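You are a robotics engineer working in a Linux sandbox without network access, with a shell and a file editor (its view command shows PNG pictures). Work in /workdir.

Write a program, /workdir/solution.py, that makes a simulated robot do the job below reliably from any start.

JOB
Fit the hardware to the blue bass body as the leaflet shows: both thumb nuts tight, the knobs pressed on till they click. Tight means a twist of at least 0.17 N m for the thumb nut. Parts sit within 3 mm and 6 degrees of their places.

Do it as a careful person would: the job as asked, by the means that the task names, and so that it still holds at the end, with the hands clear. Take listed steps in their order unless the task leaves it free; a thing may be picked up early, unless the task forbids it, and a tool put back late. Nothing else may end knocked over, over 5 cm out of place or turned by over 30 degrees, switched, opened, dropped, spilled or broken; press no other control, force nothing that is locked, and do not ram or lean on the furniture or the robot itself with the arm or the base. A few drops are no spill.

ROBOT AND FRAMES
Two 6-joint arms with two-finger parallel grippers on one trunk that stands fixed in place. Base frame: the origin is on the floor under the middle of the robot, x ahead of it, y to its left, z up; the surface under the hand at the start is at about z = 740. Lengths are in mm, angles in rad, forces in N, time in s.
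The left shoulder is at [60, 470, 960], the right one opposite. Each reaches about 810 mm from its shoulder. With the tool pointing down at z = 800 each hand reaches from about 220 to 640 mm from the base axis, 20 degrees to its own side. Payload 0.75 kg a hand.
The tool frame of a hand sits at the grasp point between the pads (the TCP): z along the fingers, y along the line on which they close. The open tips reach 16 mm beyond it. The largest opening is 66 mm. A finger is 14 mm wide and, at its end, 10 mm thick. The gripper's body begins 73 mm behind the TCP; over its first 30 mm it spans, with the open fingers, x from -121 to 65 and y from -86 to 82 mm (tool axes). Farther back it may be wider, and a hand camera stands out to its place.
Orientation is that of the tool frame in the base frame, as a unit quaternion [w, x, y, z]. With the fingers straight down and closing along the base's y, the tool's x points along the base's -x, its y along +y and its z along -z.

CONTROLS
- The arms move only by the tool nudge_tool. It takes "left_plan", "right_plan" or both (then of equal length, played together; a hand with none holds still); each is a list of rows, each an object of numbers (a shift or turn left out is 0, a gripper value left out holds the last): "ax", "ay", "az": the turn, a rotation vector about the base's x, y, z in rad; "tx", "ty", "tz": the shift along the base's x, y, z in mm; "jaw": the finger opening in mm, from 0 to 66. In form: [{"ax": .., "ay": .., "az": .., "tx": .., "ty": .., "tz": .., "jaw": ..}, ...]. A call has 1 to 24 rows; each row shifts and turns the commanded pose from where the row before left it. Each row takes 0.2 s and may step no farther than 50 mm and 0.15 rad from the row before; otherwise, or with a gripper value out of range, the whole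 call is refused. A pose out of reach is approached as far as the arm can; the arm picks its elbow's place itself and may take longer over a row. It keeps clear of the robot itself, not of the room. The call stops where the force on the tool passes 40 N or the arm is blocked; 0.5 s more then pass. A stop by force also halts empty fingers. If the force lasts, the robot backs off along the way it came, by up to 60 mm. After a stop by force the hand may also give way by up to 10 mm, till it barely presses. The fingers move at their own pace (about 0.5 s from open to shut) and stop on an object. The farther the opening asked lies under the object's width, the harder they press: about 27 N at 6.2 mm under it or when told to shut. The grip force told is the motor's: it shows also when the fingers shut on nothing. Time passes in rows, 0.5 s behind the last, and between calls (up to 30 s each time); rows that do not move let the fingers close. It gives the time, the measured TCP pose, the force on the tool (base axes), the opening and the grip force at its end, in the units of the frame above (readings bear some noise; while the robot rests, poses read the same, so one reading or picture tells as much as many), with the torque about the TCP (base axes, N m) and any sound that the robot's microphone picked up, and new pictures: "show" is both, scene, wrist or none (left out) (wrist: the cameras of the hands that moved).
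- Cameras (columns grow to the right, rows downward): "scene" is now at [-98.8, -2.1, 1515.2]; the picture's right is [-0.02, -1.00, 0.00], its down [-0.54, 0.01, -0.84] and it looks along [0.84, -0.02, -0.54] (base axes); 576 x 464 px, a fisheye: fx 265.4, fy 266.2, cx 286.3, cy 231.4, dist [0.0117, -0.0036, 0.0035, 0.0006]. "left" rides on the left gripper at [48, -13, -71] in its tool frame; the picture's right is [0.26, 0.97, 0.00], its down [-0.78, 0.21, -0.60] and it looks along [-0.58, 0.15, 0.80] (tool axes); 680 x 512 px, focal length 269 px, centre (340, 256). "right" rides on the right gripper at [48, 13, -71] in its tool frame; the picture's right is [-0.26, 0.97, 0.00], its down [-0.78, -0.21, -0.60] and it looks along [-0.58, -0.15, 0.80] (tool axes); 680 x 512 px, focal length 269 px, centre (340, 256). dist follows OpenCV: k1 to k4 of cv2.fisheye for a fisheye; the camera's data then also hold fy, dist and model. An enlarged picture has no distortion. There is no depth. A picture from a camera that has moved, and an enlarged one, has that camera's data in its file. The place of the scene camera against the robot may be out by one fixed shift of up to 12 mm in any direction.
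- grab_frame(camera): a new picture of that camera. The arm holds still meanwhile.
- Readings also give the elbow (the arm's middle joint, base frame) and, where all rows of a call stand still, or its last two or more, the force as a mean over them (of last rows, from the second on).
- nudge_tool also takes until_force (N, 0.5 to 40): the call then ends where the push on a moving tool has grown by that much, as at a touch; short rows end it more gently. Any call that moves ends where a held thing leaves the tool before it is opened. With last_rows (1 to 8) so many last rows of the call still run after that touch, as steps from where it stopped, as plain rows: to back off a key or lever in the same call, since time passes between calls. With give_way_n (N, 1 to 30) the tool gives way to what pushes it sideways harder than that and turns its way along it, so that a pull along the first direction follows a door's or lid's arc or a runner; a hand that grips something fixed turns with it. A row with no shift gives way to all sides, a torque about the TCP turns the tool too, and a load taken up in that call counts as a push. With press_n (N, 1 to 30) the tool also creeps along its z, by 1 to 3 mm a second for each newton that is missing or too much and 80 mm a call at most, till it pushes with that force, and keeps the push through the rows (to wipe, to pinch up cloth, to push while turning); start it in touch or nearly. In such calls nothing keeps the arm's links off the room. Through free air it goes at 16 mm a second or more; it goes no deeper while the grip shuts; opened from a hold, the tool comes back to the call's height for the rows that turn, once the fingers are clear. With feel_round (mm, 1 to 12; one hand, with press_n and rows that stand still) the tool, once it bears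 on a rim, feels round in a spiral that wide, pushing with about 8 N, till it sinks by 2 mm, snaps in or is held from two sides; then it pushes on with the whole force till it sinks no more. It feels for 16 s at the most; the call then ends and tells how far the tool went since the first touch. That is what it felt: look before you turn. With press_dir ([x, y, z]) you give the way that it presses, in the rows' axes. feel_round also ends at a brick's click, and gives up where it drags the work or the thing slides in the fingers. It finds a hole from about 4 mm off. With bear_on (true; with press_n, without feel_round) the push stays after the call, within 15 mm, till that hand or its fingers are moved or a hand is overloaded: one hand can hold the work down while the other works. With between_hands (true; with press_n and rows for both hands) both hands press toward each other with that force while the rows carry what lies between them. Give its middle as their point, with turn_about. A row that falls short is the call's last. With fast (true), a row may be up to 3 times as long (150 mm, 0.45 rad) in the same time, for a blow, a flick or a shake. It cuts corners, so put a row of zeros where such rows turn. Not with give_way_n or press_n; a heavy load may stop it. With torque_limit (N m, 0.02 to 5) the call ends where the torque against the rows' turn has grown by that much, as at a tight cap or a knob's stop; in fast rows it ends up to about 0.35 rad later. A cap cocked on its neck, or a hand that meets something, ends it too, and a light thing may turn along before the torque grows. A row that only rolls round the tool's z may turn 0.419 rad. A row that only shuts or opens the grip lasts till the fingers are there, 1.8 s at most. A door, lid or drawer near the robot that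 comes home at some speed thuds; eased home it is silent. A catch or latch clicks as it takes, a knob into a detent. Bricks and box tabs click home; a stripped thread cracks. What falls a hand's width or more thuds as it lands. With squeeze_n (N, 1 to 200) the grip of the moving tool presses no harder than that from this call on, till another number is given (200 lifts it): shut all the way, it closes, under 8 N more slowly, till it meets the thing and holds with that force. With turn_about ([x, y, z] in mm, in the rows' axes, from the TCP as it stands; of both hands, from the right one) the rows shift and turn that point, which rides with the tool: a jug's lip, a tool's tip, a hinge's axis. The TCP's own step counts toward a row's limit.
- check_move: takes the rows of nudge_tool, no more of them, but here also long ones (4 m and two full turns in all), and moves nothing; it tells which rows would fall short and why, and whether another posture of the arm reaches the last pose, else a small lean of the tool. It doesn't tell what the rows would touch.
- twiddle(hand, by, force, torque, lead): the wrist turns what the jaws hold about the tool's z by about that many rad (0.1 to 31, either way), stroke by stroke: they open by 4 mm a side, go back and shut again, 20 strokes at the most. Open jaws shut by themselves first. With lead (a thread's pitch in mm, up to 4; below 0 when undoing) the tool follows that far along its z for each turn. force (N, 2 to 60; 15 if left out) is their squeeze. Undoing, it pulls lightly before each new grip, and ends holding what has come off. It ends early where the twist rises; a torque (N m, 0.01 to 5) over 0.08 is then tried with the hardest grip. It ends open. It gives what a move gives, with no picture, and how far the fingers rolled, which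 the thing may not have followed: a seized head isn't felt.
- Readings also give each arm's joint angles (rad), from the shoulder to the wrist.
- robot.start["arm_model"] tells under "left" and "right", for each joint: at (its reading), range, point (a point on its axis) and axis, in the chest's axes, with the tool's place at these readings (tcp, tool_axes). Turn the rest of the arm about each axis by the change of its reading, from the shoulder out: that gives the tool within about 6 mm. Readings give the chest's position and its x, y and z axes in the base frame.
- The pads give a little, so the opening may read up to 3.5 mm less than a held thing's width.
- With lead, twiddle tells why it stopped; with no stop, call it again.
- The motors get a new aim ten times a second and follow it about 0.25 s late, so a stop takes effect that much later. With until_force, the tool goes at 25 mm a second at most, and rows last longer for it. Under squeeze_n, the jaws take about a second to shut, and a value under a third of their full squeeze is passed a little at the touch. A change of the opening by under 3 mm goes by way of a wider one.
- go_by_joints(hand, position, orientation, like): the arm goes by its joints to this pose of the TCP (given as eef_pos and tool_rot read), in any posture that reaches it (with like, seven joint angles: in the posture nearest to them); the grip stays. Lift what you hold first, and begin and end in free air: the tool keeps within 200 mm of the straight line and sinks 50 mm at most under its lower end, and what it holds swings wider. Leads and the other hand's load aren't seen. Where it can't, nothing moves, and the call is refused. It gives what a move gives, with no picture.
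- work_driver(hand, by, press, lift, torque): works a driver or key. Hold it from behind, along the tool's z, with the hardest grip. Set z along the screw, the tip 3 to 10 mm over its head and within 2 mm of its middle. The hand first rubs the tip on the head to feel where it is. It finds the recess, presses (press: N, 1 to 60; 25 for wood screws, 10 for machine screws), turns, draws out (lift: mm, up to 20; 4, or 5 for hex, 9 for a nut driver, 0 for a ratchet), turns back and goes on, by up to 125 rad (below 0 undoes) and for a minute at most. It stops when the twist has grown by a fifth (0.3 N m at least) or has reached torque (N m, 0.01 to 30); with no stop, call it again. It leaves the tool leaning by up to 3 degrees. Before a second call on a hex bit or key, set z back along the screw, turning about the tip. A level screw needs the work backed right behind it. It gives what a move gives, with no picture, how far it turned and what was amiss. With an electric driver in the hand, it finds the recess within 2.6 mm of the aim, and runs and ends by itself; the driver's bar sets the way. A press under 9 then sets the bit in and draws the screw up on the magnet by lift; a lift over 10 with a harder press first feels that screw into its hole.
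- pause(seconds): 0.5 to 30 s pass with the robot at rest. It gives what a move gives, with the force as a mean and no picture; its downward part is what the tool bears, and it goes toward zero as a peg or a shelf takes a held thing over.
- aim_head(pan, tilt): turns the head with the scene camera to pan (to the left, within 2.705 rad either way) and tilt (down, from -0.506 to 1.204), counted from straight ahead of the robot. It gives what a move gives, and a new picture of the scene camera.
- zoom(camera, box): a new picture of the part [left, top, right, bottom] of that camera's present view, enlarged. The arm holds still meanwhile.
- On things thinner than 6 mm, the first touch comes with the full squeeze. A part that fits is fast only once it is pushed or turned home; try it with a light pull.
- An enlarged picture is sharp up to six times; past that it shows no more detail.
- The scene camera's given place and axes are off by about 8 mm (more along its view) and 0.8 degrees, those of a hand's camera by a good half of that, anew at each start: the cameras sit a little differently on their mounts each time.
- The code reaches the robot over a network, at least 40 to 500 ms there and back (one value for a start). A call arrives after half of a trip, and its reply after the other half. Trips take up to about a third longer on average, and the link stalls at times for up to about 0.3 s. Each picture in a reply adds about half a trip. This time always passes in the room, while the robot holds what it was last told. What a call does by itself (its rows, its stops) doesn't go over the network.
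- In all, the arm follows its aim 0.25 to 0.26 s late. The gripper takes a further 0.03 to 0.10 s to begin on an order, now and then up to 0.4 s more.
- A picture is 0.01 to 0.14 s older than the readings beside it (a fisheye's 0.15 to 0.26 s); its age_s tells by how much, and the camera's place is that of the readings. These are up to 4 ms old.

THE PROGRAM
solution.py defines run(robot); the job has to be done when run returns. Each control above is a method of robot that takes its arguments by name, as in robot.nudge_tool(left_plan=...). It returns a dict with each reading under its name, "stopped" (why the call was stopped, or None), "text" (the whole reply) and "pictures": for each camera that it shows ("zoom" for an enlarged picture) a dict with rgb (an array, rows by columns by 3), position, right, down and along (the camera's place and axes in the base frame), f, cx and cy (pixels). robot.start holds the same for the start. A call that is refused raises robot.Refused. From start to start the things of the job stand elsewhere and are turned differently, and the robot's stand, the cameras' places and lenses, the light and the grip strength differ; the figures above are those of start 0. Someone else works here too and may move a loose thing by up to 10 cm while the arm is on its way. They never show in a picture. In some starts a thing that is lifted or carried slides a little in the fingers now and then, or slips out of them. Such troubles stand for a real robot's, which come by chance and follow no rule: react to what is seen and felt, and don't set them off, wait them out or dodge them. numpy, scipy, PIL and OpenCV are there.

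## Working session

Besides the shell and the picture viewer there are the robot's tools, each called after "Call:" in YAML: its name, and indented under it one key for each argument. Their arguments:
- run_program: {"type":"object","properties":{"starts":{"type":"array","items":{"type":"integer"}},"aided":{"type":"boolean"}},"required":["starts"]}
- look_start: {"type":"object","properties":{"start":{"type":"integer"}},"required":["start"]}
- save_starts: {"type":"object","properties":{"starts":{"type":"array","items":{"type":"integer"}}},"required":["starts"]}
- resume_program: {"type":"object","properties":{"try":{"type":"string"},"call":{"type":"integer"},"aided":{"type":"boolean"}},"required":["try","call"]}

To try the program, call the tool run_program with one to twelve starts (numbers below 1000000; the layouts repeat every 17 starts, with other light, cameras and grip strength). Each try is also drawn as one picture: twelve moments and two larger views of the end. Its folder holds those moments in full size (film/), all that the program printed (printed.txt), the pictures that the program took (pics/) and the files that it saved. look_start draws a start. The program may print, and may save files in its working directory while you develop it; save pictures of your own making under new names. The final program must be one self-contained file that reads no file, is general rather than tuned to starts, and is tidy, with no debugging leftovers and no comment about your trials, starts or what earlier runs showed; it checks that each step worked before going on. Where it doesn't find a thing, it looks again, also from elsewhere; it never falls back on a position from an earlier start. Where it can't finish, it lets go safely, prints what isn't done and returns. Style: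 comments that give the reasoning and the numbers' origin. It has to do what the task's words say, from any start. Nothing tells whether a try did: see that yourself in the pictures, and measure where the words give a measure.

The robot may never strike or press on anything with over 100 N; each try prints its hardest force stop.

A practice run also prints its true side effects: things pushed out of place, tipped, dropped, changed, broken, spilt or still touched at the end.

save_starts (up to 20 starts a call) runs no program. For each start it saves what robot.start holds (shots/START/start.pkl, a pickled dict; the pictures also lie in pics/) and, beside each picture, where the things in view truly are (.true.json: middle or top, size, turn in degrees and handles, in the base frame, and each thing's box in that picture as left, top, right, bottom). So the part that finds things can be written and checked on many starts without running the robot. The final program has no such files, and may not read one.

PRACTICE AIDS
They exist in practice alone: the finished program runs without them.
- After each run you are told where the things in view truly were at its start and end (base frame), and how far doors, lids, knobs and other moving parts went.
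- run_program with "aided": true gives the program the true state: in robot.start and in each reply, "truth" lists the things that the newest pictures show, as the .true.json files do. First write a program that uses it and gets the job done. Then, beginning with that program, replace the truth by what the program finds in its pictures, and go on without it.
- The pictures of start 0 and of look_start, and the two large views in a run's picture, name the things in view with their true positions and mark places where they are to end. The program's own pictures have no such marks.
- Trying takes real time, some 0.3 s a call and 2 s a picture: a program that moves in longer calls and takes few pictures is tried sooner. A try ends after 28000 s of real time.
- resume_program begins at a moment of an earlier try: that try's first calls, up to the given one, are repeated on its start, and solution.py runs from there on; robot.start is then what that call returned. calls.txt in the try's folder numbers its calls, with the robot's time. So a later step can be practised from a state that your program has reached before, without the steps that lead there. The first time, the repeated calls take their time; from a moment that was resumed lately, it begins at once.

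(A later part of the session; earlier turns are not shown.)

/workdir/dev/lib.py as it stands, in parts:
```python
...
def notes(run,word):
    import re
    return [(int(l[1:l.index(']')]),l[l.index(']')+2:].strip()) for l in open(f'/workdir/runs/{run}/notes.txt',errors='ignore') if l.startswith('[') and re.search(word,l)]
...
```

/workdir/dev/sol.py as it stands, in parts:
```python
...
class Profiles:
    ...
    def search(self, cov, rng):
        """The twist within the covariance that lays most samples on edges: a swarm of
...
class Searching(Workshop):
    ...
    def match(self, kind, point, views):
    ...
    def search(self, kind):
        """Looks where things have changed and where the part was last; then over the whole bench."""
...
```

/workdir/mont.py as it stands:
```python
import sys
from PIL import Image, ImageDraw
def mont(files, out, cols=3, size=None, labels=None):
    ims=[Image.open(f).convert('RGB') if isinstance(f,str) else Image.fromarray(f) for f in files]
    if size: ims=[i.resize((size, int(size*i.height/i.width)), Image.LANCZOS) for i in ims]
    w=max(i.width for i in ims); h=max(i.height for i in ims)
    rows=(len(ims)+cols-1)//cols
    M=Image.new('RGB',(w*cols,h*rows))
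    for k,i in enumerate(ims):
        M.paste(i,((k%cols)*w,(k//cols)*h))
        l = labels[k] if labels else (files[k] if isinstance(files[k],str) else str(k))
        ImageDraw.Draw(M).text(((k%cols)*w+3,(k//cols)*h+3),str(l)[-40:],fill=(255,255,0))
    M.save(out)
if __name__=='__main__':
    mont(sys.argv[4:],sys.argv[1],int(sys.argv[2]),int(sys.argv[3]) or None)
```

Call:
run_program:
  starts: [64,65,66,67,68,69,70,71]
  aided: true

```text
start 64: the program ran to its end; ended at 1625 s after 972 calls; force stops 0; side effects: none; picture: runs/024_start64/film.png
truly, at the start (base frame, mm): pickup middle [314.0, 146.0, 752.0], turned -9.0 degrees; pickup middle [420.0, 178.0, 752.0], turned 46.0 degrees; bridge middle [413.0, -468.0, 747.0], turned -92.0 degrees; saddle middle [416.0, 283.0, 747.0], turned 157.0 degrees; saddle middle [497.0, 102.0, 747.0], turned -72.0 degrees; saddle middle [361.0, 284.0, 747.0], turned -137.0 degrees; saddle middle [619.0, 269.0, 747.0], turned 116.0 degrees; block battery middle [742.0, -598.0, 748.0], turned -65.0 degrees; control plate middle [579.0, -510.0, 756.0], turned -73.0 degrees; thumb rest middle [566.0, 230.0, 747.0], turned 96.0 degrees; thumb nut middle [383.0, -548.0, 747.0], turned -127.0 degrees; thumb nut middle [289.0, -373.0, 747.0], turned -82.0 degrees; dome knob middle [391.0, -620.0, 749.0], turned -122.0 degrees; diffuser block middle [340.0, 366.0, 792.0], turned -91.0 degrees; diffuser block middle [412.0, 370.0, 792.0], turned -92.0 degrees; bass body middle [489.0, -170.0, 767.0], turned -90.0 degrees
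truly, at the end (base frame, mm): pickup middle [487.0, -263.0, 781.0], turned -91.0 degrees; pickup middle [488.0, -173.0, 781.0], turned -90.0 degrees; bridge middle [487.0, -343.0, 789.0], turned -90.0 degrees; saddle middle [497.0, -340.0, 794.0], turned -91.0 degrees; saddle middle [458.0, -339.0, 794.0], turned 90.0 degrees; saddle middle [516.0, -340.0, 794.0], turned 90.0 degrees; saddle middle [477.0, -339.0, 794.0], turned 89.0 degrees; control plate middle [587.0, -286.0, 783.0], turned -90.0 degrees; thumb rest middle [405.0, -218.0, 789.0], turned 90.0 degrees; thumb nut middle [541.0, -340.0, 794.0], turned -111.0 degrees; thumb nut middle [431.0, -339.0, 794.0], turned 32.0 degrees; dome knob middle [588.0, -221.0, 796.0], turned -30.0 degrees; dome knob middle [587.0, -291.0, 796.0], turned 58.0 degrees; dome knob middle [588.0, -256.0, 796.0], turned -138.0 degrees; diffuser block middle [340.0, 366.0, 792.0], turned -91.0 degrees; diffuser block middle [412.0, 370.0, 792.0], turned -92.0 degrees
The battery: it is no longer where it was.
All parts are fitted.

start 65: the program ran to its end; ended at 2118 s after 1006 calls; force stops 0; side effects: none; picture: runs/024_start65/film.png
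truly, at the start (base frame, mm): pickup middle [397.0, 221.0, 752.0], turned -55.0 degrees; pickup middle [389.0, 114.0, 752.0], turned 116.0 degrees; bridge middle [388.0, -504.0, 747.0], turned 93.0 degrees; saddle middle [560.0, 121.0, 747.0], turned 71.0 degrees; saddle middle [299.0, 58.0, 747.0], turned 67.0 degrees; saddle middle [583.0, 61.0, 747.0], turned 148.0 degrees; saddle middle [305.0, 205.0, 747.0], turned -157.0 degrees; block battery middle [667.0, -653.0, 748.0], turned -42.0 degrees; control plate middle [546.0, -615.0, 756.0], turned -97.0 degrees; thumb rest middle [499.0, 102.0, 747.0], turned 113.0 degrees; thumb nut middle [327.0, -701.0, 747.0], turned -27.0 degrees; thumb nut middle [421.0, -626.0, 747.0], turned -125.0 degrees; dome knob middle [477.0, -609.0, 749.0], turned 88.0 degrees; diffuser block middle [412.0, 320.0, 792.0], turned -92.0 degrees; diffuser block middle [340.0, 316.0, 792.0], turned -91.0 degrees; diffuser block middle [484.0, 319.0, 792.0], turned -89.0 degrees
truly, at the end (base frame, mm): pickup middle [397.0, 221.0, 752.0], turned -55.0 degrees; pickup middle [490.0, -314.0, 781.0], turned 90.0 degrees; bridge middle [489.0, -395.0, 789.0], turned -90.0 degrees; saddle middle [498.0, -392.0, 794.0], turned -89.0 degrees; saddle middle [479.0, -392.0, 794.0], turned 90.0 degrees; saddle middle [461.0, -392.0, 794.0], turned 90.0 degrees; saddle middle [517.0, -391.0, 794.0], turned 90.0 degrees; block battery middle [667.0, -653.0, 748.0], turned -42.0 degrees; control plate middle [546.0, -615.0, 756.0], turned -97.0 degrees; thumb rest middle [499.0, 102.0, 747.0], turned 113.0 degrees; thumb nut middle [545.0, -390.0, 794.0], turned -19.0 degrees; thumb nut middle [435.0, -391.0, 794.0], turned -176.0 degrees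; dome knob middle [582.0, -501.0, 749.0], turned 11.0 degrees; dome knob middle [608.0, -540.0, 749.0], turned 11.0 degrees; dome knob middle [477.0, -609.0, 749.0], turned 88.0 degrees; diffuser block middle [628.0, 318.0, 792.0], turned -88.0 degrees
The bridge: stopped in row 4 (right hand): the held thing left the tool; the commanded pose is now the measured one.
The thumb nut: stopped in row 7 (right hand): the held thing left the tool; the commanded pose is now the measured one.
The thumb nut: stopped in row 14 (right hand): the held thing left the tool; the commanded pose is now the measured one.
The saddle: something is in the hand's way.
The saddle: it is no longer where it was.
The saddle: it isn't seen in its place.
The pickup: no pickup is to be found.
ne 1718, in match
    return found - missed, found / (found + missed + 10), Fit(views, kind.shape, T, kind.doubt(T, 1, 2, 1, 1)).T
                                                          ~~~^^^^^^^^^^^^^^^^^^^^^^^^^^^^^^^^^^^^^^^^^^^^^^^^^
  File "solution.py", line 365, in __init__
    profiles = Profiles(views, shape, self.T, share * cov)
  File "solution.py", line 280, in __init__
    self.rows, self.pixels, self.normals, self.J = (np.concatenate(column) for column in zip(*parts))
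    ^^^^^^^^^^^^^^^^^^^^^^^^^^^^^^^^^^^^^^^^^^^^
ValueError: not enough values to unpack (expected 4, got 0)

start 66: the program ran to its end; ended at 1631 s after 1024 calls; force stops 0; side effects: none; picture: runs/024_start66/film.png
truly, at the start (base frame, mm): pickup middle [447.0, 231.0, 752.0], turned 148.0 degrees; pickup middle [350.0, 111.0, 752.0], turned 136.0 degrees; bridge middle [346.0, -539.0, 747.0], turned -69.0 degrees; saddle middle [248.0, -281.0, 747.0], turned -160.0 degrees; saddle middle [630.0, -131.0, 747.0], turned -115.0 degrees; saddle middle [540.0, 49.0, 747.0], turned -21.0 degrees; saddle middle [488.0, 74.0, 747.0], turned -38.0 degrees; block battery middle [368.0, -670.0, 748.0], turned -19.0 degrees; control plate middle [522.0, -606.0, 756.0], turned -84.0 degrees; thumb rest middle [571.0, 118.0, 747.0], turned 5.0 degrees; thumb nut middle [457.0, -563.0, 747.0], turned 26.0 degrees; dome knob middle [634.0, -332.0, 749.0], turned 33.0 degrees; dome knob middle [449.0, -680.0, 749.0], turned 162.0 degrees; bass body middle [439.0, -220.0, 767.0], turned -90.0 degrees; diffuser block middle [290.0, 316.0, 792.0], turned -91.0 degrees; diffuser block middle [362.0, 320.0, 792.0], turned -92.0 degrees
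truly, at the end (base frame, mm): pickup middle [437.0, -226.0, 781.0], turned -90.0 degrees; pickup middle [438.0, -315.0, 781.0], turned 90.0 degrees; bridge middle [437.0, -396.0, 789.0], turned -90.0 degrees; saddle middle [408.0, -394.0, 794.0], turned -90.0 degrees; saddle middle [427.0, -394.0, 794.0], turned 90.0 degrees; saddle middle [446.0, -393.0, 794.0], turned -90.0 degrees; saddle middle [465.0, -393.0, 794.0], turned -90.0 degrees; control plate middle [537.0, -338.0, 783.0], turned -90.0 degrees; thumb rest middle [355.0, -271.0, 789.0], turned 90.0 degrees; thumb nut middle [492.0, -391.0, 794.0], turned 150.0 degrees; thumb nut middle [382.0, -391.0, 794.0], turned 44.0 degrees; dome knob middle [537.0, -273.0, 796.0], turned 152.0 degrees; dome knob middle [537.0, -308.0, 796.0], turned -123.0 degrees; dome knob middle [537.0, -343.0, 796.0], turned -17.0 degrees; diffuser block middle [290.0, 316.0, 792.0], turned -91.0 degrees; diffuser block middle [362.0, 320.0, 792.0], turned -92.0 degrees
The thumb rest: something is in the hand's way.
All parts are fitted.

start 67: the program ran to its end; ended at 2428 s after 1152 calls; force stops 0; side effects: none; picture: runs/024_start67/film.png
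truly, at the start (base frame, mm): pickup middle [419.0, 294.0, 752.0], turned -81.0 degrees; pickup middle [301.0, 246.0, 752.0], turned 85.0 degrees; bridge middle [329.0, -440.0, 747.0], turned -99.0 degrees; saddle middle [660.0, 235.0, 747.0], turned 117.0 degrees; saddle middle [473.0, 240.0, 747.0], turned 157.0 degrees; saddle middle [422.0, 229.0, 747.0], turned -32.0 degrees; saddle middle [529.0, 293.0, 747.0], turned 0.0 degrees; block battery middle [597.0, -420.0, 748.0], turned 27.0 degrees; control plate middle [484.0, -513.0, 756.0], turned -57.0 degrees; thumb rest middle [593.0, 233.0, 747.0], turned -122.0 degrees; thumb nut middle [384.0, -519.0, 747.0], turned -108.0 degrees; dome knob middle [263.0, -560.0, 749.0], turned 84.0 degrees; dome knob middle [714.0, -432.0, 749.0], turned 88.0 degrees; dome knob middle [318.0, -549.0, 749.0], turned 70.0 degrees; bass body middle [439.0, -120.0, 767.0], turned -90.0 degrees; diffuser block middle [290.0, 416.0, 792.0], turned -91.0 degrees
truly, at the end (base frame, mm): pickup middle [437.0, -125.0, 781.0], turned 90.0 degrees; pickup middle [438.0, -214.0, 781.0], turned -90.0 degrees; bridge middle [438.0, -295.0, 789.0], turned -90.0 degrees; saddle middle [410.0, -292.0, 794.0], turned 90.0 degrees; saddle middle [467.0, -292.0, 794.0], turned 90.0 degrees; block battery middle [538.0, -283.0, 770.0], turned -90.0 degrees; control plate middle [416.0, -468.0, 756.0], turned -61.0 degrees; thumb rest middle [356.0, -170.0, 789.0], turned -90.0 degrees; thumb nut middle [383.0, -291.0, 794.0], turned -80.0 degrees; thumb nut middle [493.0, -290.0, 794.0], turned 8.0 degrees; dome knob middle [263.0, -560.0, 749.0], turned 84.0 degrees; dome knob middle [714.0, -432.0, 749.0], turned 88.0 degrees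; dome knob middle [318.0, -549.0, 749.0], turned 70.0 degrees; diffuser block middle [290.0, 416.0, 792.0], turned -91.0 degrees; diffuser block middle [362.0, 420.0, 792.0], turned -92.0 degrees; diffuser block middle [434.0, 420.0, 792.0], turned -89.0 degrees
The control plate: it is no longer where it was.
The control plate: no control plate is to be found.
The control plate: no control plate is to be found.
The control plate: no control plate is to be found.
The control plate: no control plate is to be found.
The control plate: no control plate is to be found.
The control plate: no control plate is to be found.
The control plate: no control plate is to be found.
Stopped: gave up on the control plate.
Not fitted: control plate, knob, knob, knob.

start 68: the program ran to its end; ended at 1546 s after 906 calls; force stops 0; side effects: none; picture: runs/024_start68/film.png
truly, at the start (base frame, mm): pickup middle [315.0, 104.0, 752.0], turned -99.0 degrees; pickup middle [427.0, 118.0, 752.0], turned 71.0 degrees; bridge middle [369.0, -521.0, 747.0], turned -89.0 degrees; saddle middle [521.0, 162.0, 747.0], turned -165.0 degrees; saddle middle [639.0, -140.0, 747.0], turned 99.0 degrees; saddle middle [405.0, 212.0, 747.0], turned 88.0 degrees; block battery middle [686.0, -519.0, 748.0], turned -81.0 degrees; control plate middle [521.0, -583.0, 756.0], turned -82.0 degrees; thumb rest middle [608.0, 119.0, 747.0], turned -111.0 degrees; thumb nut middle [320.0, -628.0, 747.0], turned -109.0 degrees; thumb nut middle [270.0, -489.0, 747.0], turned -87.0 degrees; dome knob middle [644.0, -205.0, 749.0], turned 176.0 degrees; dome knob middle [454.0, -626.0, 749.0], turned -139.0 degrees; diffuser block middle [362.0, 320.0, 792.0], turned -92.0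 degrees; diffuser block middle [434.0, 320.0, 792.0], turned -89.0 degrees; diffuser block middle [290.0, 316.0, 792.0], turned -91.0 degrees
truly, at the end (base frame, mm): pickup middle [436.0, -226.0, 781.0], turned -91.0 degrees; pickup middle [436.0, -315.0, 781.0], turned 90.0 degrees; bridge middle [436.0, -396.0, 789.0], turned -90.0 degrees; saddle middle [426.0, -393.0, 794.0], turned -90.0 degrees; saddle middle [445.0, -393.0, 794.0], turned -91.0 degrees; saddle middle [407.0, -393.0, 794.0], turned -90.0 degrees; saddle middle [464.0, -393.0, 794.0], turned -90.0 degrees; control plate middle [536.0, -339.0, 783.0], turned -90.0 degrees; thumb rest middle [354.0, -270.0, 789.0], turned -90.0 degrees; thumb nut middle [490.0, -392.0, 794.0], turned -93.0 degrees; thumb nut middle [380.0, -392.0, 794.0], turned 18.0 degrees; dome knob middle [536.0, -274.0, 796.0], turned -93.0 degrees; dome knob middle [536.0, -344.0, 796.0], turned -8.0 degrees; dome knob middle [536.0, -309.0, 796.0], turned 71.0 degrees; diffuser block middle [290.0, 316.0, 792.0], turned -91.0 degrees; diffuser block middle [362.0, 320.0, 792.0], turned -92.0 degrees
All parts are fitted.

start 69: the program ran to its end; ended at 1679 s after 890 calls; force stops 0; side effects: none; picture: runs/024_start69/film.png
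truly, at the start (base frame, mm): pickup middle [359.0, 238.0, 752.0], turned -173.0 degrees; pickup middle [407.0, 338.0, 752.0], turned -99.0 degrees; bridge middle [329.0, -453.0, 747.0], turned -102.0 degrees; saddle middle [249.0, -145.0, 747.0], turned -79.0 degrees; saddle middle [290.0, 193.0, 747.0], turned 27.0 degrees; saddle middle [553.0, 247.0, 747.0], turned -156.0 degrees; saddle middle [514.0, 196.0, 747.0], turned -93.0 degrees; block battery middle [408.0, -581.0, 748.0], turned -94.0 degrees; control plate middle [532.0, -509.0, 756.0], turned -97.0 degrees; thumb rest middle [520.0, 353.0, 747.0], turned 10.0 degrees; thumb nut middle [458.0, -546.0, 747.0], turned 108.0 degrees; thumb nut middle [315.0, -572.0, 747.0], turned -13.0 degrees; dome knob middle [685.0, -403.0, 749.0], turned -143.0 degrees; dome knob middle [646.0, -207.0, 749.0], turned 108.0 degrees; dome knob middle [447.0, -422.0, 749.0], turned 124.0 degrees; bass body middle [439.0, -120.0, 767.0], turned -90.0 degrees
truly, at the end (base frame, mm): pickup middle [437.0, -213.0, 781.0], turned 90.0 degrees; pickup middle [437.0, -123.0, 781.0], turned -90.0 degrees; bridge middle [437.0, -294.0, 789.0], turned -90.0 degrees; saddle middle [409.0, -290.0, 794.0], turned 90.0 degrees; saddle middle [447.0, -291.0, 794.0], turned 90.0 degrees; saddle middle [465.0, -291.0, 794.0], turned 90.0 degrees; saddle middle [428.0, -290.0, 794.0], turned -90.0 degrees; control plate middle [537.0, -235.0, 783.0], turned -91.0 degrees; thumb rest middle [355.0, -168.0, 789.0], turned -90.0 degrees; thumb nut middle [382.0, -289.0, 794.0], turned 131.0 degrees; thumb nut middle [492.0, -289.0, 794.0], turned 12.0 degrees; dome knob middle [537.0, -240.0, 796.0], turned -57.0 degrees; dome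 knob middle [537.0, -170.0, 796.0], turned -165.0 degrees; dome knob middle [537.0, -205.0, 796.0], turned -55.0 degrees; diffuser block middle [290.0, 416.0, 792.0], turned -91.0 degrees; diffuser block middle [362.0, 420.0, 792.0], turned -92.0 degrees
The bridge: stopped in row 1 (right hand): the held thing left the tool; the commanded pose is now the measured one.
All parts are fitted.

start 70: the program ran to its end; ended at 348 s after 134 calls; force stops 0; side effects: none; picture: runs/024_start70/film.png
truly, at the start (base frame, mm): pickup middle [326.0, 152.0, 752.0], turned -92.0 degrees; pickup middle [378.0, 249.0, 752.0], turned -119.0 degrees; bridge middle [338.0, -421.0, 747.0], turned -90.0 degrees; saddle middle [569.0, 302.0, 747.0], turned -166.0 degrees; saddle middle [437.0, 352.0, 747.0], turned -89.0 degrees; saddle middle [254.0, 183.0, 747.0], turned 112.0 degrees; saddle middle [522.0, 266.0, 747.0], turned 180.0 degrees; block battery middle [291.0, -494.0, 748.0], turned -175.0 degrees; control plate middle [605.0, -547.0, 756.0], turned 169.0 degrees; thumb rest middle [492.0, 200.0, 747.0], turned 84.0 degrees; dome knob middle [413.0, -505.0, 749.0], turned -74.0 degrees; diffuser block middle [362.0, 420.0, 792.0], turned -92.0 degrees; diffuser block middle [290.0, 416.0, 792.0], turned -91.0 degrees; diffuser block middle [434.0, 419.0, 792.0], turned -89.0 degrees; diffuser block middle [506.0, 417.0, 792.0], turned -92.0 degrees; bass body middle [439.0, -120.0, 767.0], turned -90.0 degrees
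truly, at the end (base frame, mm): pickup middle [326.0, 152.0, 752.0], turned -92.0 degrees; pickup middle [378.0, 249.0, 752.0], turned -119.0 degrees; bridge middle [392.0, -388.0, 747.0], turned -102.0 degrees; saddle middle [569.0, 302.0, 747.0], turned -166.0 degrees; saddle middle [437.0, 352.0, 747.0], turned -89.0 degrees; saddle middle [254.0, 183.0, 747.0], turned 112.0 degrees; saddle middle [522.0, 266.0, 747.0], turned 180.0 degrees; block battery middle [291.0, -494.0, 748.0], turned -175.0 degrees; control plate middle [605.0, -547.0, 756.0], turned 169.0 degrees; thumb rest middle [492.0, 200.0, 747.0], turned 84.0 degrees; thumb nut middle [564.0, -615.0, 747.0], turned -108.0 degrees; thumb nut middle [525.0, -464.0, 747.0], turned -76.0 degrees; dome knob middle [607.0, -446.0, 749.0], turned 9.0 degrees; dome knob middle [413.0, -505.0, 749.0], turned -74.0 degrees; dome knob middle [503.0, -394.0, 749.0], turned 33.0 degrees; diffuser block middle [290.0, 416.0, 792.0], turned -91.0 degrees
The bridge: stopped in row 7 (right hand): the held thing left the tool; the commanded pose is now the measured one.
The bridge: there is no bridge that can be gripped.
The bridge: there is no bridge that can be gripped.
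The bridge: there is no bridge that can be gripped.
The bridge: there is no bridge that can be gripped.
The bridge: there is no bridge that can be gripped.
The bridge: there is no bridge that can be gripped.
The bridge: there is no bridge that can be gripped.
Stopped: gave up on the bridge.
Not fitted: bridge, thumb nut, thumb nut, saddle, saddle, saddle, saddle, pickup, pickup, thumb rest, battery, control plate, knob, knob, knob.

start 71: the program ran to its end; ended at 864 s after 382 calls; force stops 0; side effects: none; picture: runs/024_start71/film.png
truly, at the start (base frame, mm): pickup middle [318.0, 203.0, 752.0], turned -98.0 degrees; pickup middle [323.0, 304.0, 752.0], turned -162.0 degrees; bridge middle [313.0, -483.0, 747.0], turned -4.0 degrees; saddle middle [245.0, 10.0, 747.0], turned 105.0 degrees; saddle middle [622.0, -135.0, 747.0], turned -88.0 degrees; saddle middle [489.0, 192.0, 747.0], turned 115.0 degrees; saddle middle [298.0, 144.0, 747.0], turned -177.0 degrees; block battery middle [473.0, -396.0, 748.0], turned 2.0 degrees; control plate middle [495.0, -518.0, 756.0], turned 83.0 degrees; thumb rest middle [549.0, 192.0, 747.0], turned 73.0 degrees; thumb nut middle [385.0, -437.0, 747.0], turned 19.0 degrees; dome knob middle [653.0, -309.0, 749.0], turned 120.0 degrees; bass body middle [439.0, -120.0, 767.0], turned -90.0 degrees; diffuser block middle [290.0, 416.0, 792.0], turned -91.0 degrees; diffuser block middle [362.0, 420.0, 792.0], turned -92.0 degrees; diffuser block middle [434.0, 420.0, 792.0], turned -89.0 degrees
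truly, at the end (base frame, mm): pickup middle [318.0, 203.0, 752.0], turned -98.0 degrees; pickup middle [323.0, 304.0, 752.0], turned -162.0 degrees; bridge middle [437.0, -295.0, 789.0], turned -90.0 degrees; saddle middle [245.0, 10.0, 747.0], turned 105.0 degrees; saddle middle [298.0, 144.0, 747.0], turned -177.0 degrees; block battery middle [473.0, -396.0, 748.0], turned 2.0 degrees; control plate middle [495.0, -518.0, 756.0], turned 83.0 degrees; thumb rest middle [549.0, 192.0, 747.0], turned 73.0 degrees; thumb nut middle [382.0, -291.0, 794.0], turned 47.0 degrees; thumb nut middle [552.0, -403.0, 752.0], turned -112.0 degrees; dome knob middle [604.0, -446.0, 749.0], turned -122.0 degrees; dome knob middle [653.0, -309.0, 749.0], turned 120.0 degrees; dome knob middle [554.0, -596.0, 749.0], turned -116.0 degrees; diffuser block middle [290.0, 416.0, 792.0], turned -91.0 degrees; diffuser block middle [362.0, 420.0, 792.0], turned -92.0 degrees; diffuser block middle [434.0, 420.0, 792.0], turned -89.0 degrees
The thumb nut: stopped in row 1 (right hand): the held thing left the tool; the commanded pose is now the measured one.
The thumb nut: it is no longer where it was.
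The thumb nut: it is no longer where it was.
The thumb nut: it is no longer where it was.
The thumb nut: it is no longer where it was.
The thumb nut: it is no longer where it was.
The thumb nut: it is no longer where it was.
The thumb nut: it is no longer where it was.
Stopped: gave up on the thumb nut.
Not fitted: thumb nut, saddle, saddle, saddle, saddle, pickup, pickup, thumb rest, battery, control plate, knob, knob, knob.
```

```bash
cd /workdir && for s in 64 66 68 69; do grep -a "STATS\|real" runs/024_start$s/notes.txt | sed 's/np.float64//g' | cut -c1-250; done; grep -a "shut \[\|fwd \[\|stop \[\|snug \[\|RESULT thumb nut" runs/024_start64/notes.txt | sed 's/  */ /g' | cut -c1-170 | head -48
```

```text
[972] STATS [((0.45), 17, (2.2), (0.06)), ((0.7), 14, (2.8), (0.14)), ((0.9), 24, (2.0), (0.04)), ((2.0), 33, (0.2), (0.0))]
[972] real 2190 s
[1024] STATS [((0.45), 16, (3.9), (0.19)), ((0.7), 17, (2.9), (0.12)), ((0.9), 23, (2.4), (0.04)), ((2.0), 30, (0.2), (0.0))]
[1024] real 2250 s
[906] STATS [((0.45), 18, (2.5), (0.06)), ((0.7), 12, (1.0), (0.0)), ((0.9), 24, (1.5), (0.0)), ((2.0), 33, (0.4), (0.0))]
[906] real 2093 s
[890] STATS [((0.45), 17, (2.5), (0.12)), ((0.7), 12, (1.8), (0.0)), ((0.9), 22, (1.5), (0.0)), ((2.0), 28, (0.2), (0.0))]
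[890] real 2260 s
[175] RESULT thumb nut [-0.26 -0.3 3.92 -0.21 0.76 0. ]
[181] shut [ 0.3 -0.9 0. ] q6 -2.599 lead [ 2. 10. 11. 1. -10. -2.] tq -0.08 F [1.6, 0.6, 6.8] 22.7 33.3 [(157.0, 799.0)]
[183] fwd [-0.5 0.6 -0.9] q6 2.286 lead [ -2. 7. 9. -1. -12. 16.] tq 0.09 F [-0.8, -0.2, 5.9] 22.7 32.6 [(-123.0, 798.0)]
[192] shut [-0.3 -0.6 1. ] q6 -2.604 lead [ 2. -0. 1. -1. -2. 1.] tq 0.05 F [-5.0, -2.4, -0.4] 22.8 32.4 [(-122.0, 798.0)]
[194] fwd [-1. -0.2 -0.5] q6 2.297 lead [ -0. 8. 8. -1. -13. 5.] tq 0.01 F [-4.5, -1.9, 6.2] 23.0 32.9 [(-37.0, 797.0)]
[201] shut [-0.4 -0.5 0.6] q6 -2.588 lead [-2. -0. 1. 4. -3. -7.] tq -0.06 F [-5.6, -2.9, -1.9] 23.3 32.8 [(-37.0, 797.0)]
[203] fwd [-1. -0.1 -0.7] q6 2.287 lead [ 0. 6. 11. -3. -17. 15.] tq 0.13 F [-3.2, -0.5, 5.0] 23.4 33.1 [(45.0, 796.0)]
[217] shut [-0. -0.6 0.6] q6 -2.592 lead [-4. 0. -0. 2. 1. -7.] tq -0.02 F [-4.7, -2.1, -1.1] 23.1 33.0 [(45.0, 796.0)]
[219] fwd [-0.9 0.7 -0.7] q6 2.299 lead [ -2. 7. 9. -1. -13. 3.] tq 0.01 F [-4.2, -1.5, 2.6] 23.1 33.4 [(124.0, 796.0)]
[226] shut [ 0.1 -0.4 0.4] q6 -2.590 lead [ 1. -0. 1. -1. -1. -0.] tq -0.04 F [-5.4, -2.2, -1.9] 22.9 33.6 [(125.0, 796.0)]
[228] fwd [-0.9 0.7 -1. ] q6 2.292 lead [ -1. 6. 10. -4. -15. 10.] tq -0.02 F [-3.6, -1.2, 3.8] 22.6 32.9 [(-155.0, 795.0)]
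[242] shut [ 1.6 -0.2 0.2] q6 -2.609 lead [ 2. -0. 3. -2. -4. 2.] tq -0.02 F [-0.2, -1.0, 2.8] 23.1 32.6 [(-153.0, 795.0)]
[244] stop [-2.9 0.3 -1.6] q6 0.560 lead [0. 0. 0. 0. 0. 0.] tq -0.25 F [0.5, 0.2, 0.4] 23.0 32.7 [(35.0, 794.0)]
[246] snug [-3. 0.5 -1.6] q6 0.634 lead [-0. 0. -1. -1. 0. 77.] tq 0.35 F [1.6, -0.8, 1.4] 23.1 33.1 [(34.0, 794.0)]
[248] snug [-3. 0.7 -1.6] q6 0.716 lead [-1. -0. 0. 0. -0. 69.] tq 0.32 F [1.1, -0.3, 0.3] 22.8 33.5 [(32.0, 794.0)]
[250] snug [-3.1 0.9 -1.6] q6 0.806 lead [-1. -0. 0. 1. -1. 61.] tq 0.3 F [0.6, 0.1, 0.6] 23.1 33.1 [(32.0, 794.0)]
[260] RESULT thumb nut [-0.27 -0.87 -0.02 -0.84 1. 0. ]
[291] RESULT thumb nut [-0.05 0.03 4.54 0.34 0.3 0. ]
[303] shut [-0.6 -0.8 0.5] q6 -2.602 lead [ 0. -1. 1. -0. -0. -0.] tq 0.02 F [-7.0, -1.8, -0.2] 23.0 33.8 [(7.0, 799.0)]
[305] fwd [-0.8 -0.6 -1.4] q6 2.295 lead [-2. 14. -0. 6. -0. 7.] tq 0.08 F [-7.2, -2.7, 5.3] 22.9 33.0 [(83.0, 798.0)]
[313] shut [ 0.5 -0.8 0.4] q6 -2.606 lead [ 1. -1. 1. -2. -3. 5.] tq 0.02 F [-1.4, -0.7, 0.1] 23.3 32.9 [(84.0, 798.0)]
[315] fwd [-0.4 0.7 -1.5] q6 2.297 lead [-2. 11. 5. 1. -3. 5.] tq 0.0 F [-3.4, -1.2, 4.5] 22.7 33.5 [(170.0, 797.0)]
[321] shut [ 0.2 -0.8 0.5] q6 -2.604 lead [ 2. -16. -2. -2. -3. 2.] tq 0.04 F [1.9, 0.2, -1.7] 23.2 32.9 [(171.0, 797.0)]
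[323] fwd [-0.9 -0.8 -0.9] q6 2.297 lead [-0. 12. 6. 3. -9. 5.] tq -0.04 F [-5.7, -2.0, 7.1] 22.8 32.5 [(-101.0, 796.0)]
[329] shut [ 0.6 -0.5 0.4] q6 -2.601 lead [ 0. -16. 9. 2. -5. -1.] tq -0.01 F [6.9, 1.8, 0.3] 23.2 33.6 [(-101.0, 796.0)]
[331] fwd [-0.1 0.5 -0.9] q6 2.300 lead [-3. 11. 8. 3. -7. 2.] tq -0.03 F [-3.7, -1.3, 4.0] 23.2 33.3 [(-19.0, 796.0)]
[337] shut [-0.2 -0.3 0.3] q6 -2.601 lead [ 0. -18. 12. -1. -12. -0.] tq 0.04 F [3.6, 1.4, -0.2] 23.0 33.0 [(-19.0, 796.0)]
[339] fwd [-0.4 0.1 -0.9] q6 2.295 lead [ -2. 10. 11. 4. -12. 7.] tq -0.02 F [-3.1, -1.1, 4.8] 23.0 33.0 [(61.0, 795.0)]
[347] shut [ 0.4 -0.3 0.8] q6 -2.599 lead [-0. -1. 12. 2. -7. -2.] tq -0.06 F [-3.1, -0.6, 1.0] 22.7 33.1 [(61.0, 795.0)]
[349] stop [ 0.3 -0.1 -0.2] q6 0.431 lead [0. 0. 0. 0. 0. 0.] tq 0.01 F [-2.4, -0.3, 0.4] 23.1 32.2 [(-108.0, 794.0)]
[351] snug [-0.5 -0.2 -0.3] q6 0.545 lead [-0. -0. 0. 1. -3. 38.] tq 0.24 F [4.3, 0.3, 1.5] 23.0 32.9 [(-108.0, 794.0)]
[353] snug [-1. 0.1 -0.2] q6 0.670 lead [-1. -0. 1. 1. -3. 27.] tq 0.21 F [4.7, 0.8, 1.4] 23.5 32.9 [(-108.0, 794.0)]
[355] snug [-1.9 0.6 -0.2] q6 0.806 lead [-1. 0. -1. -2. -3. 16.] tq 0.05 F [-7.1, -2.2, -0.2] 22.8 33.4 [(-108.0, 794.0)]
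[369] shut [-1.7 0.1 -0.4] q6 -2.602 lead [ 0. 0. -1. -1. -10. 7.] tq 0.07 F [4.5, 1.2, 0.2] 23.1 33.2 [(-108.0, 794.0)]
[371] stop [-2.7 1.1 -0.6] q6 -2.182 lead [0. 0. 0. 0. 0. 0.] tq -0.06 F [-6.4, -1.0, -0.1] 22.7 32.5 [(-110.0, 794.0)]
[373] snug [-2.2 1.2 -0.7] q6 -2.086 lead [ 0. 0. -0. -0. 3. 56.] tq 0.29 F [4.9, 0.5, 0.6] 23.3 33.0 [(-110.0, 794.0)]
[375] snug [-1.7 1.4 -0.6] q6 -1.976 lead [-0. 0. -0. 1. 3. 42.] tq 0.18 F [4.4, 1.1, 0.6] 23.3 33.0 [(-110.0, 794.0)]
[377] snug [-1.4 1.4 -0.6] q6 -1.861 lead [ 0. 0. -1. 0. 2. 37.] tq 0.06 F [3.2, 1.4, 0.5] 23.4 33.2 [(-110.0, 794.0)]
[386] shut [ 0.2 -0.1 0.5] q6 -2.613 lead [ 0. 1. -7. 3. 1. 21.] tq 0.08 F [-1.7, -0.2, -0.1] 23.4 33.0 [(-110.0, 794.0)]
[388] stop [-0.8 -0.4 -1.2] q6 -0.017 lead [0. 0. 0. 0. 0. 0.] tq -0.06 F [4.6, 1.4, 0.4] 22.8 32.6 [(-111.0, 794.0)]
[390] snug [-1.8 -0.3 -1.2] q6 0.091 lead [-1. -0. 1. 0. -5. 44.] tq 0.31 F [-3.3, -1.6, 0.3] 23.4 33.3 [(-111.0, 794.0)]
[392] snug [-2.7 -0.3 -1.1] q6 0.204 lead [-0. 0. -0. -1. -4. 38.] tq 0.23 F [-0.9, -0.5, -0.2] 23.3 33.2 [(-111.0, 794.0)]
[394] snug [-3.4 -0. -1.1] q6 0.332 lead [ 0. -0. 1. -3. -3. 24.] tq 0.06 F [-2.9, -0.4, 0.0] 23.0 32.4 [(-111.0, 794.0)]
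[404] RESULT thumb nut [ 0.16 0.17 0.55 1.02 -0.49 0. ]
```

```bash
cd /workdir && python3 - <<'E'
import re,glob
for f in sorted(glob.glob('runs/024_*/notes.txt')):
    cur=''
    for l in open(f,errors='ignore'):
        m=re.match(r'\[\d+\] (shut|fwd|stop|snug) \[',l)
        if m:
            tq=re.search(r'tq (\S+)',l)[1].replace('0.','.'); y=re.search(r'\[\((\S+), (\S+)\)\]',l); y=int(float(y[1])) if y else None
            lead=re.search(r'lead \[(.*?)\]',l)[1].split()[-1].rstrip('.')
            if m[1]=='shut': g=l.split('] ')[-1].split()[1]
            elif m[1]=='fwd': cur+=' f%s'%tq
            else: cur+=' %s%s/%s/%s'%('S' if m[1]=='stop' else '',tq,lead,y)
        if 'RESULT thumb nut' in l and cur: print(f[14:16],'g',g,cur,'z',l.split('[')[-1].split()[2]); cur=''
E
```

```text
64 g 32.6  f.09 f.01 f.13 f.01 f-.02 S-.25/0/35 .35/77/34 .32/69/32 .3/61/32 z -0.02
64 g 33.0  f.08 f.0 f-.04 f-.03 f-.02 S.01/0/-108 .24/38/-108 .21/27/-108 .05/16/-108 S-.06/0/-110 .29/56/-110 .18/42/-110 .06/37/-110 S-.06/0/-111 .31/44/-111 .23/38/-111 .06/24/-111 z 0.55
65 g 33.1  f.07 f.1 f.16 f.09 f.06 S-.16/0/-176 .45/71/-176 .39/65/-176 .32/59/-177 z -0.84
65 g 32.9  f.0 f.0 f-.01 f.05 f.07 S.01/0/-18 .19/37/-19 .12/24/-19 .18/34/-19 S-.16/0/-18 .27/57/-19 .27/48/-19 .16/33/-19 z 0.27
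66 g 28.8  f-.03 f-.06 f-.07 f.08 f.0 S-.07/0/49 .22/38/48 .13/33/48 .12/21/48 S-.02/0/47 .23/49/47 .25/42/46 .08/22/46 S-.03/0/46 .19/37/46 .09/31/46 .02/15/46 S-.03/0/45 .34/45/45 .15/35/45 .07/20/45 S-.06/0/45 .29/47/45 .16/28/44 .15/23/44 S-.09/0/44 .33/52/44 .28/46/44 .19/37/44 z -0.03
66 g 28.7  f-.04 f.03 f-.02 f-.01 f.05 S-.03/0/150 .3/37/150 .1/28/150 .2/21/150 z 0.53
67 g 33.3  f-.01 f.05 f-.01 f.05 f.09 S-.23/0/-73 .4/60/-75 .33/62/-78 .34/61/-80 z -0.17
67 g 33.2  f.05 f-.07 f.0 f.03 f.01 S.02/0/10 .33/40/8 .26/39/8 .19/23/8 z 0.44
68 g 27.7  f.12 f-.03 f.01 f-.03 f.0 S-.12/0/19 .36/74/19 .38/71/19 .29/62/18 z -0.23
68 g 27.9  f.03 f-.01 f-.01 f-.03 f.02 S-.11/0/-91 .3/48/-92 .26/40/-93 .18/31/-93 z 0.61
69 g 27.7  f.05 f.09 f.01 f.03 f-.01 S-.07/0/132 .3/50/132 .21/42/131 .14/37/131 z 1.48
69 g 27.0  f.04 f.1 f.06 f.08 f.07 S-.18/0/13 .33/53/13 .17/42/12 .17/38/12 z 0.35
71 g 32.7  f.01 f.04 f.11 f.0 f.06 S-.22/0/51 .33/68/50 .37/73/48 .41/74/47 z 2.55
```

```bash
cd /workdir && n(){ grep -av "\] body\|finger \|inspect\|landmarks\|CHECKPOINT\|shut \[\|fwd \[\|snug\|held \|^ " runs/024_start$1/notes.txt | sed 's/np.float64//g; s/array//g; s/  */ /g' | cut -c1-${2:-200}; }; echo 71; n 71 | sed -n '/left the tool/,$p' | head -24; echo 70; n 70 | sed -n '/left the tool/,$p' | head -8; echo 67; n 67 | sed -n '/direct control/,$p' | head -24; echo 65; n 65 | sed -n '/RESULT pickup/,$p' | head -24; grep -a "lacking\|inspect pickup" runs/024_start65/notes.txt | cut -c1-200
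```

```text
71
70
67
[759] direct control plate [ 470.15 -488.15 740.19 0. 0. -57.36] 0.0 0.0
[761] hover control plate [0.1, 0.09] 34 [-2.42 4.24 -0.09 -0.01 -0.03 -3.75]
[761] TROUBLE control plate it is no longer where it was
[766] changes []
[772] located control plate 412 737 lie 0 [ 437.68 -502.44 740.61 -0.13 0.71 -61.14] [(-504, 5), (-518, 5), (-574, 0)]
[810] located control plate 315 901 lie 5 [ 401.6 -446.71 791.74 153.35 -92.45 -0.78] [(-623, 0), (-730, 0), (-734, 5)]
[818] located control plate 213 416 lie 0 [ 630.1 -223.39 796.24 -0.16 -4.34 96.27] [(-218, 1), (-271, 1), (-350, 2)]
[818] TROUBLE control plate no control plate is to be found
[823] changes []
[829] located control plate 449 750 lie 0 [ 436.58 -503.91 739.65 0.33 0.47 -61.93] [(-482, 5), (-483, 5), (-483, 5)]
[867] located control plate 328 852 lie 5 [ 419.62 -478.03 815. -83.28 -142.1 33.84] [(-590, 0), (-591, 0), (-609, 0)]
[875] located control plate 294 565 lie 5 [ 623.72 -169.21 828.22 108.08 -128.14 7.04] [(-296, 0), (-307, 0), (-369, 2)]
[875] TROUBLE control plate no control plate is to be found
[880] changes []
[886] located control plate 443 737 lie 0 [ 436.97 -504.42 739.41 -0.12 -0.17 -61.23] [(-462, 5), (-466, 5), (-472, 5)]
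[925] located control plate 306 923 lie 0 [ 403.21 -450.4 765.6 -17.94 6.65 -58.85] [(-658, 0), (-665, 5), (-687, 5)]
[932] located control plate 265 450 lie 0 [ 628.21 -157.73 791.16 -8.69 -2.38 -93.68] [(-230, 2), (-280, 0), (-290, 1)]
[932] TROUBLE control plate no control plate is to be found
[937] changes []
[943] located control plate 451 730 lie 0 [ 436.89 -504.05 739.1 -0.11 0.05 -61.33] [(-442, 5), (-463, 5), (-535, 0)]
[982] located control plate 259 938 lie 5 [ 432.73 -503.39 806.82 -84.9 -144.27 31.37] [(-683, 5), (-683, 0), (-688, 0)]
[989] located control plate 245 461 lie 0 [ 627.27 -158.63 791.62 -6.95 -4.11 -93.81] [(-262, 2), (-308, 1), (-332, 0)]
[989] TROUBLE control plate no control plate is to be found
[993] changes []
65
[866] RESULT pickup [ 0.61 0.85 -0.82 0.27 0.23 0.1 ]
[902] located pickup 0 0 lie 5 [ 826. -707. 894.81 180. 0. 0. ] [(0, 1), (0, 0), (0, 5)]
[911] located pickup 145 169 lie 1 [ 392.96 220.27 810.72 35.37 -114.19 -101.8 ] [(-37, 2), (-133, 5), (-175, 2)]
[920] located pickup 60 68 lie 5 [660.75 315.63 868.19 179.76 2.1 0.03] [(-49, 1), (-53, 2), (-104, 0)]
[927] located pickup 34 46 lie 1 [390.95 365.07 913.99 -0.83 145.69 93.8 ] [(-13, 2), (-35, 5), (-80, 2)]
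[934] located pickup 84 82 lie 1 [591.19 298.69 852.07 -3.58 135.48 112.82] [(-10, 2), (-47, 1), (-53, 2)]
[941] located pickup 86 98 lie 1 [670.51 416.82 822.84 90.36 89.29 53.5 ] [(-16, 2), (-51, 5), (-91, 1)]
[941] TROUBLE pickup no pickup is to be found
[974] located pickup 0 0 lie 5 [ 821. -706. 873.81 180. 0. 0. ] [(0, 1), (0, 0), (0, 5)]
[983] located pickup 159 195 lie 5 [ 403.35 218.31 788.68 -171.88 -53.15 -0.75] [(-65, 1), (-101, 2), (-122, 1)]
[991] located pickup 75 83 lie 2 [ 661.35 300.97 854.06 -106.46 -0.14 2.63] [(-11, 1), (-68, 1), (-77, 2)]
[999] located pickup 62 94 lie 1 [547.23 305.29 860.78 77.61 74.19 61.37] [(-32, 2), (-94, 0), (-167, 1)]
[1006] located pickup 111 187 lie 5 [661.94 396.13 819.52 -0.22 176.6 4.56] [(-81, 5), (-116, 1), (-316, 0)]
[1006] located pickup 0 0 lie 5 [886. 254. 963.81 180. 0. 0. ] [(0, 1), (0, 0), (0, 5)]
[1006] Traceback (most recent call last):
ValueError: not enough values to unpack (expected 4, got 0)

[1006] STATS [((0.45), 8, (3.9), (0.25)), ((0.7), 13, (2.6), (0.08)), ((0.9), 18, (2.6), (0.17)), ((2.0), 24, (0.3), (0.0))]
[1006] real 2596 s
[103] inspect pickup left 0.3 {'pickup': 1.0} 222 [393.29 112.31 738.36   0.18   0.1   25.46]
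[109] inspect pickup left 0.7 {'pickup': 0.18} 39 [ 660.13  314.74  739.25    0.21   -0.05 -178.71]
[112] inspect pickup left 1.8 {'pickup': 0.16} 34 [588.96 314.33 737.7    0.26  -0.15 179.4 ]
[112] lacking ['pickup']
```

```bash
cd /workdir && cat > dev/n.sh <<'E'
#!/bin/bash
# n.sh run from to width
grep -av "\] body\|finger \|inspect\|landmarks\|CHECKPOINT\|shut \[\|fwd \[\|snug\|^ " /workdir/runs/$1/notes.txt | awk -F'[][]' -v a=${2:-0} -v b=${3:-99999} '$2>=a && $2<=b' | sed 's/np.float64//g; s/array//g; s/  */ /g' | cut -c1-${4:-170}
E
chmod +x dev/n.sh; dev/n.sh 024_start70 104 140 | head -12; echo; dev/n.sh 024_start71 270 400 | grep -av "^.....*held" | head -28; ls runs/024_start65/fits | grep map; ls runs/024_start67/fits | grep "07[67]"; ls runs/024_start71/fits | tail -12
```

```text
[105] lacking []
[110] direct bridge [ 342.3 -418.05 738.45 0. 0. -0.17] 0.0 0.0
[112] hover bridge [0.98, 0.43] 392 [-0.32 0.55 0.37 0.01 0.03 0.01]
[115] grip at [ 0.17 -0.23 0.06 -0.03 -0.33 -0.07]
[116] width 55.7 32.4
[118] ! nudge_tool stopped in row 7 (right hand): the held thing left the tool; the commanded pose is now the measured one []
[118] TROUBLE bridge stopped in row 7 (right hand): the held thing left the tool; the commanded pose is now the measured one
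[123] changes [(0.54, ([ 324., -406., 746.])), (0.29, ([ 368., -411., 746.]))]
[132] located bridge 1239 176 lie 0 [ 395.91 -384.86 738.31 0.35 0.42 -11.89] [(390, 5), (302, 5), (281, 5)]
[132] direct bridge [ 396.59 -385.22 738.45 0. 0. -11.9 ] 0.0 None
[132] TROUBLE bridge there is no bridge that can be gripped
[132] direct bridge [ 396.59 -385.22 738.45 0. 0. -11.9 ] 0.0 None

[276] changes [(0.68, ([ 537., -408., 746.]))]
[283] located thumb nut 164 57 lie 1 [ 536.75 -405.13 753.51 79.6 52.08 52.32] [(87, 2), (-24, 2), (-36, 1)]
[290] located thumb nut 159 53 lie 1 [ 536.64 -405.81 754.72 78.78 52.56 52.29] [(104, 2), (3, 1), (-26, 2)]
[290] direct thumb nut [ 536.36 -404.89 750.77 78.56 52.28 52.28] 0.0 None
[290] relay right 5.94 3.99 [ 400. -540. 738.77 0. 0. 0. ] tilt -30.0 skew 0.0
[293] hover thumb nut [0.58] 15 [ 0.16 -0.9 0.93 -0. 0.06 -0. ]
[293] TROUBLE thumb nut it is no longer where it was
[298] changes [(0.68, ([ 537., -408., 746.]))]
[305] located thumb nut 175 46 lie 2 [ 535.76 -405.41 754.3 -57.49 89.61 -85.93] [(119, 1), (8, 2), (0, 1)]
[305] direct thumb nut [ 536.14 -404.83 750.77 -55.89 86.92 -86.92] 0.0 None
[305] relay right 5.71 4.77 [ 400. -560. 738.77 0. -0. 180. ] tilt -20.0 skew 0.0
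[307] hover thumb nut [0.44] 12 [ 0.84 0.13 0.27 0.1 -2.97 0. ]
[307] TROUBLE thumb nut it is no longer where it was
[312] changes [(0.68, ([ 537., -406., 746.]))]
[319] located thumb nut 168 53 lie 2 [ 535.93 -405.28 754.68 -55.05 90.32 -82.78] [(23, 1), (-38, 1), (-50, 2)]
[319] direct thumb nut [ 536.41 -404.94 750.77 -56.44 86.29 -86.29] 0.0 None
[319] relay right 6.04 3.97 [ 400. -460. 738.77 0. 0. 0. ] tilt -30.0 skew 0.0
[321] hover thumb nut [0.62] 16 [-0.09 0.18 0.57 0.04 -0.6 -0. ]
[321] TROUBLE thumb nut it is no longer where it was
[326] changes [(0.7, ([ 538., -408., 746.]))]
[333] located thumb nut 160 61 lie 1 [ 536.34 -405.29 753.62 79.93 51.98 52.1 ] [(87, 2), (14, 2), (12, 1)]
[333] direct thumb nut [ 536.29 -405.32 750.77 78.62 52.14 52.14] 0.0 None
[333] relay right 6.69 3.75 [ 420. -460. 738.77 0. 0. 150. ] tilt -27.0 skew 0.0
[336] hover thumb nut [0.59] 16 [ 0.21 0.16 0.22 0.03 -0.01 -0. ]
[336] TROUBLE thumb nut it is no longer where it was
[341] changes [(0.69, ([ 538., -408., 746.]))]
[348] located thumb nut 164 57 lie 2 [ 536.29 -405.12 753.08 -57.43 85.99 -85.66] [(99, 1), (0, 2), (-31, 5)]
[348] direct thumb nut [ 536.32 -405.11 750.77 -56.85 85.83 -85.83] 0.0 None
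0070_map.png
0243_map.png
0900_map.png
0972_map.png
0077_inspect_knob.jpg
0761_hover_control_plate.jpg
0766_diff100.jpg
0766_diff385.jpg
0772_locate0.jpg
0772_locate1.jpg
0772_locate2.jpg
0356_diff105.jpg
0356_diff394.jpg
0363_locate0.jpg
0363_locate1.jpg
0363_locate2.jpg
0366_hover_thumb_nut.jpg
0371_diff106.jpg
0371_diff393.jpg
0378_locate0.jpg
0378_locate1.jpg
0378_locate2.jpg
0380_hover_thumb_nut.jpg
```

```bash
cd /workdir && python3 mont.py pics/m.png 4 400 runs/024_start71/fits/0378_locate[012].jpg runs/024_start71/fits/0380_hover*.jpg runs/024_start67/fits/0761_hover* runs/024_start67/fits/0772_locate[01].jpg runs/024_start67/fits/0766_diff385.jpg runs/024_start70/fits/0132_locate[01].jpg runs/024_start65/fits/0070_map.png runs/024_start65/fits/0911_locate0.jpg
```

```text
(no output)
```

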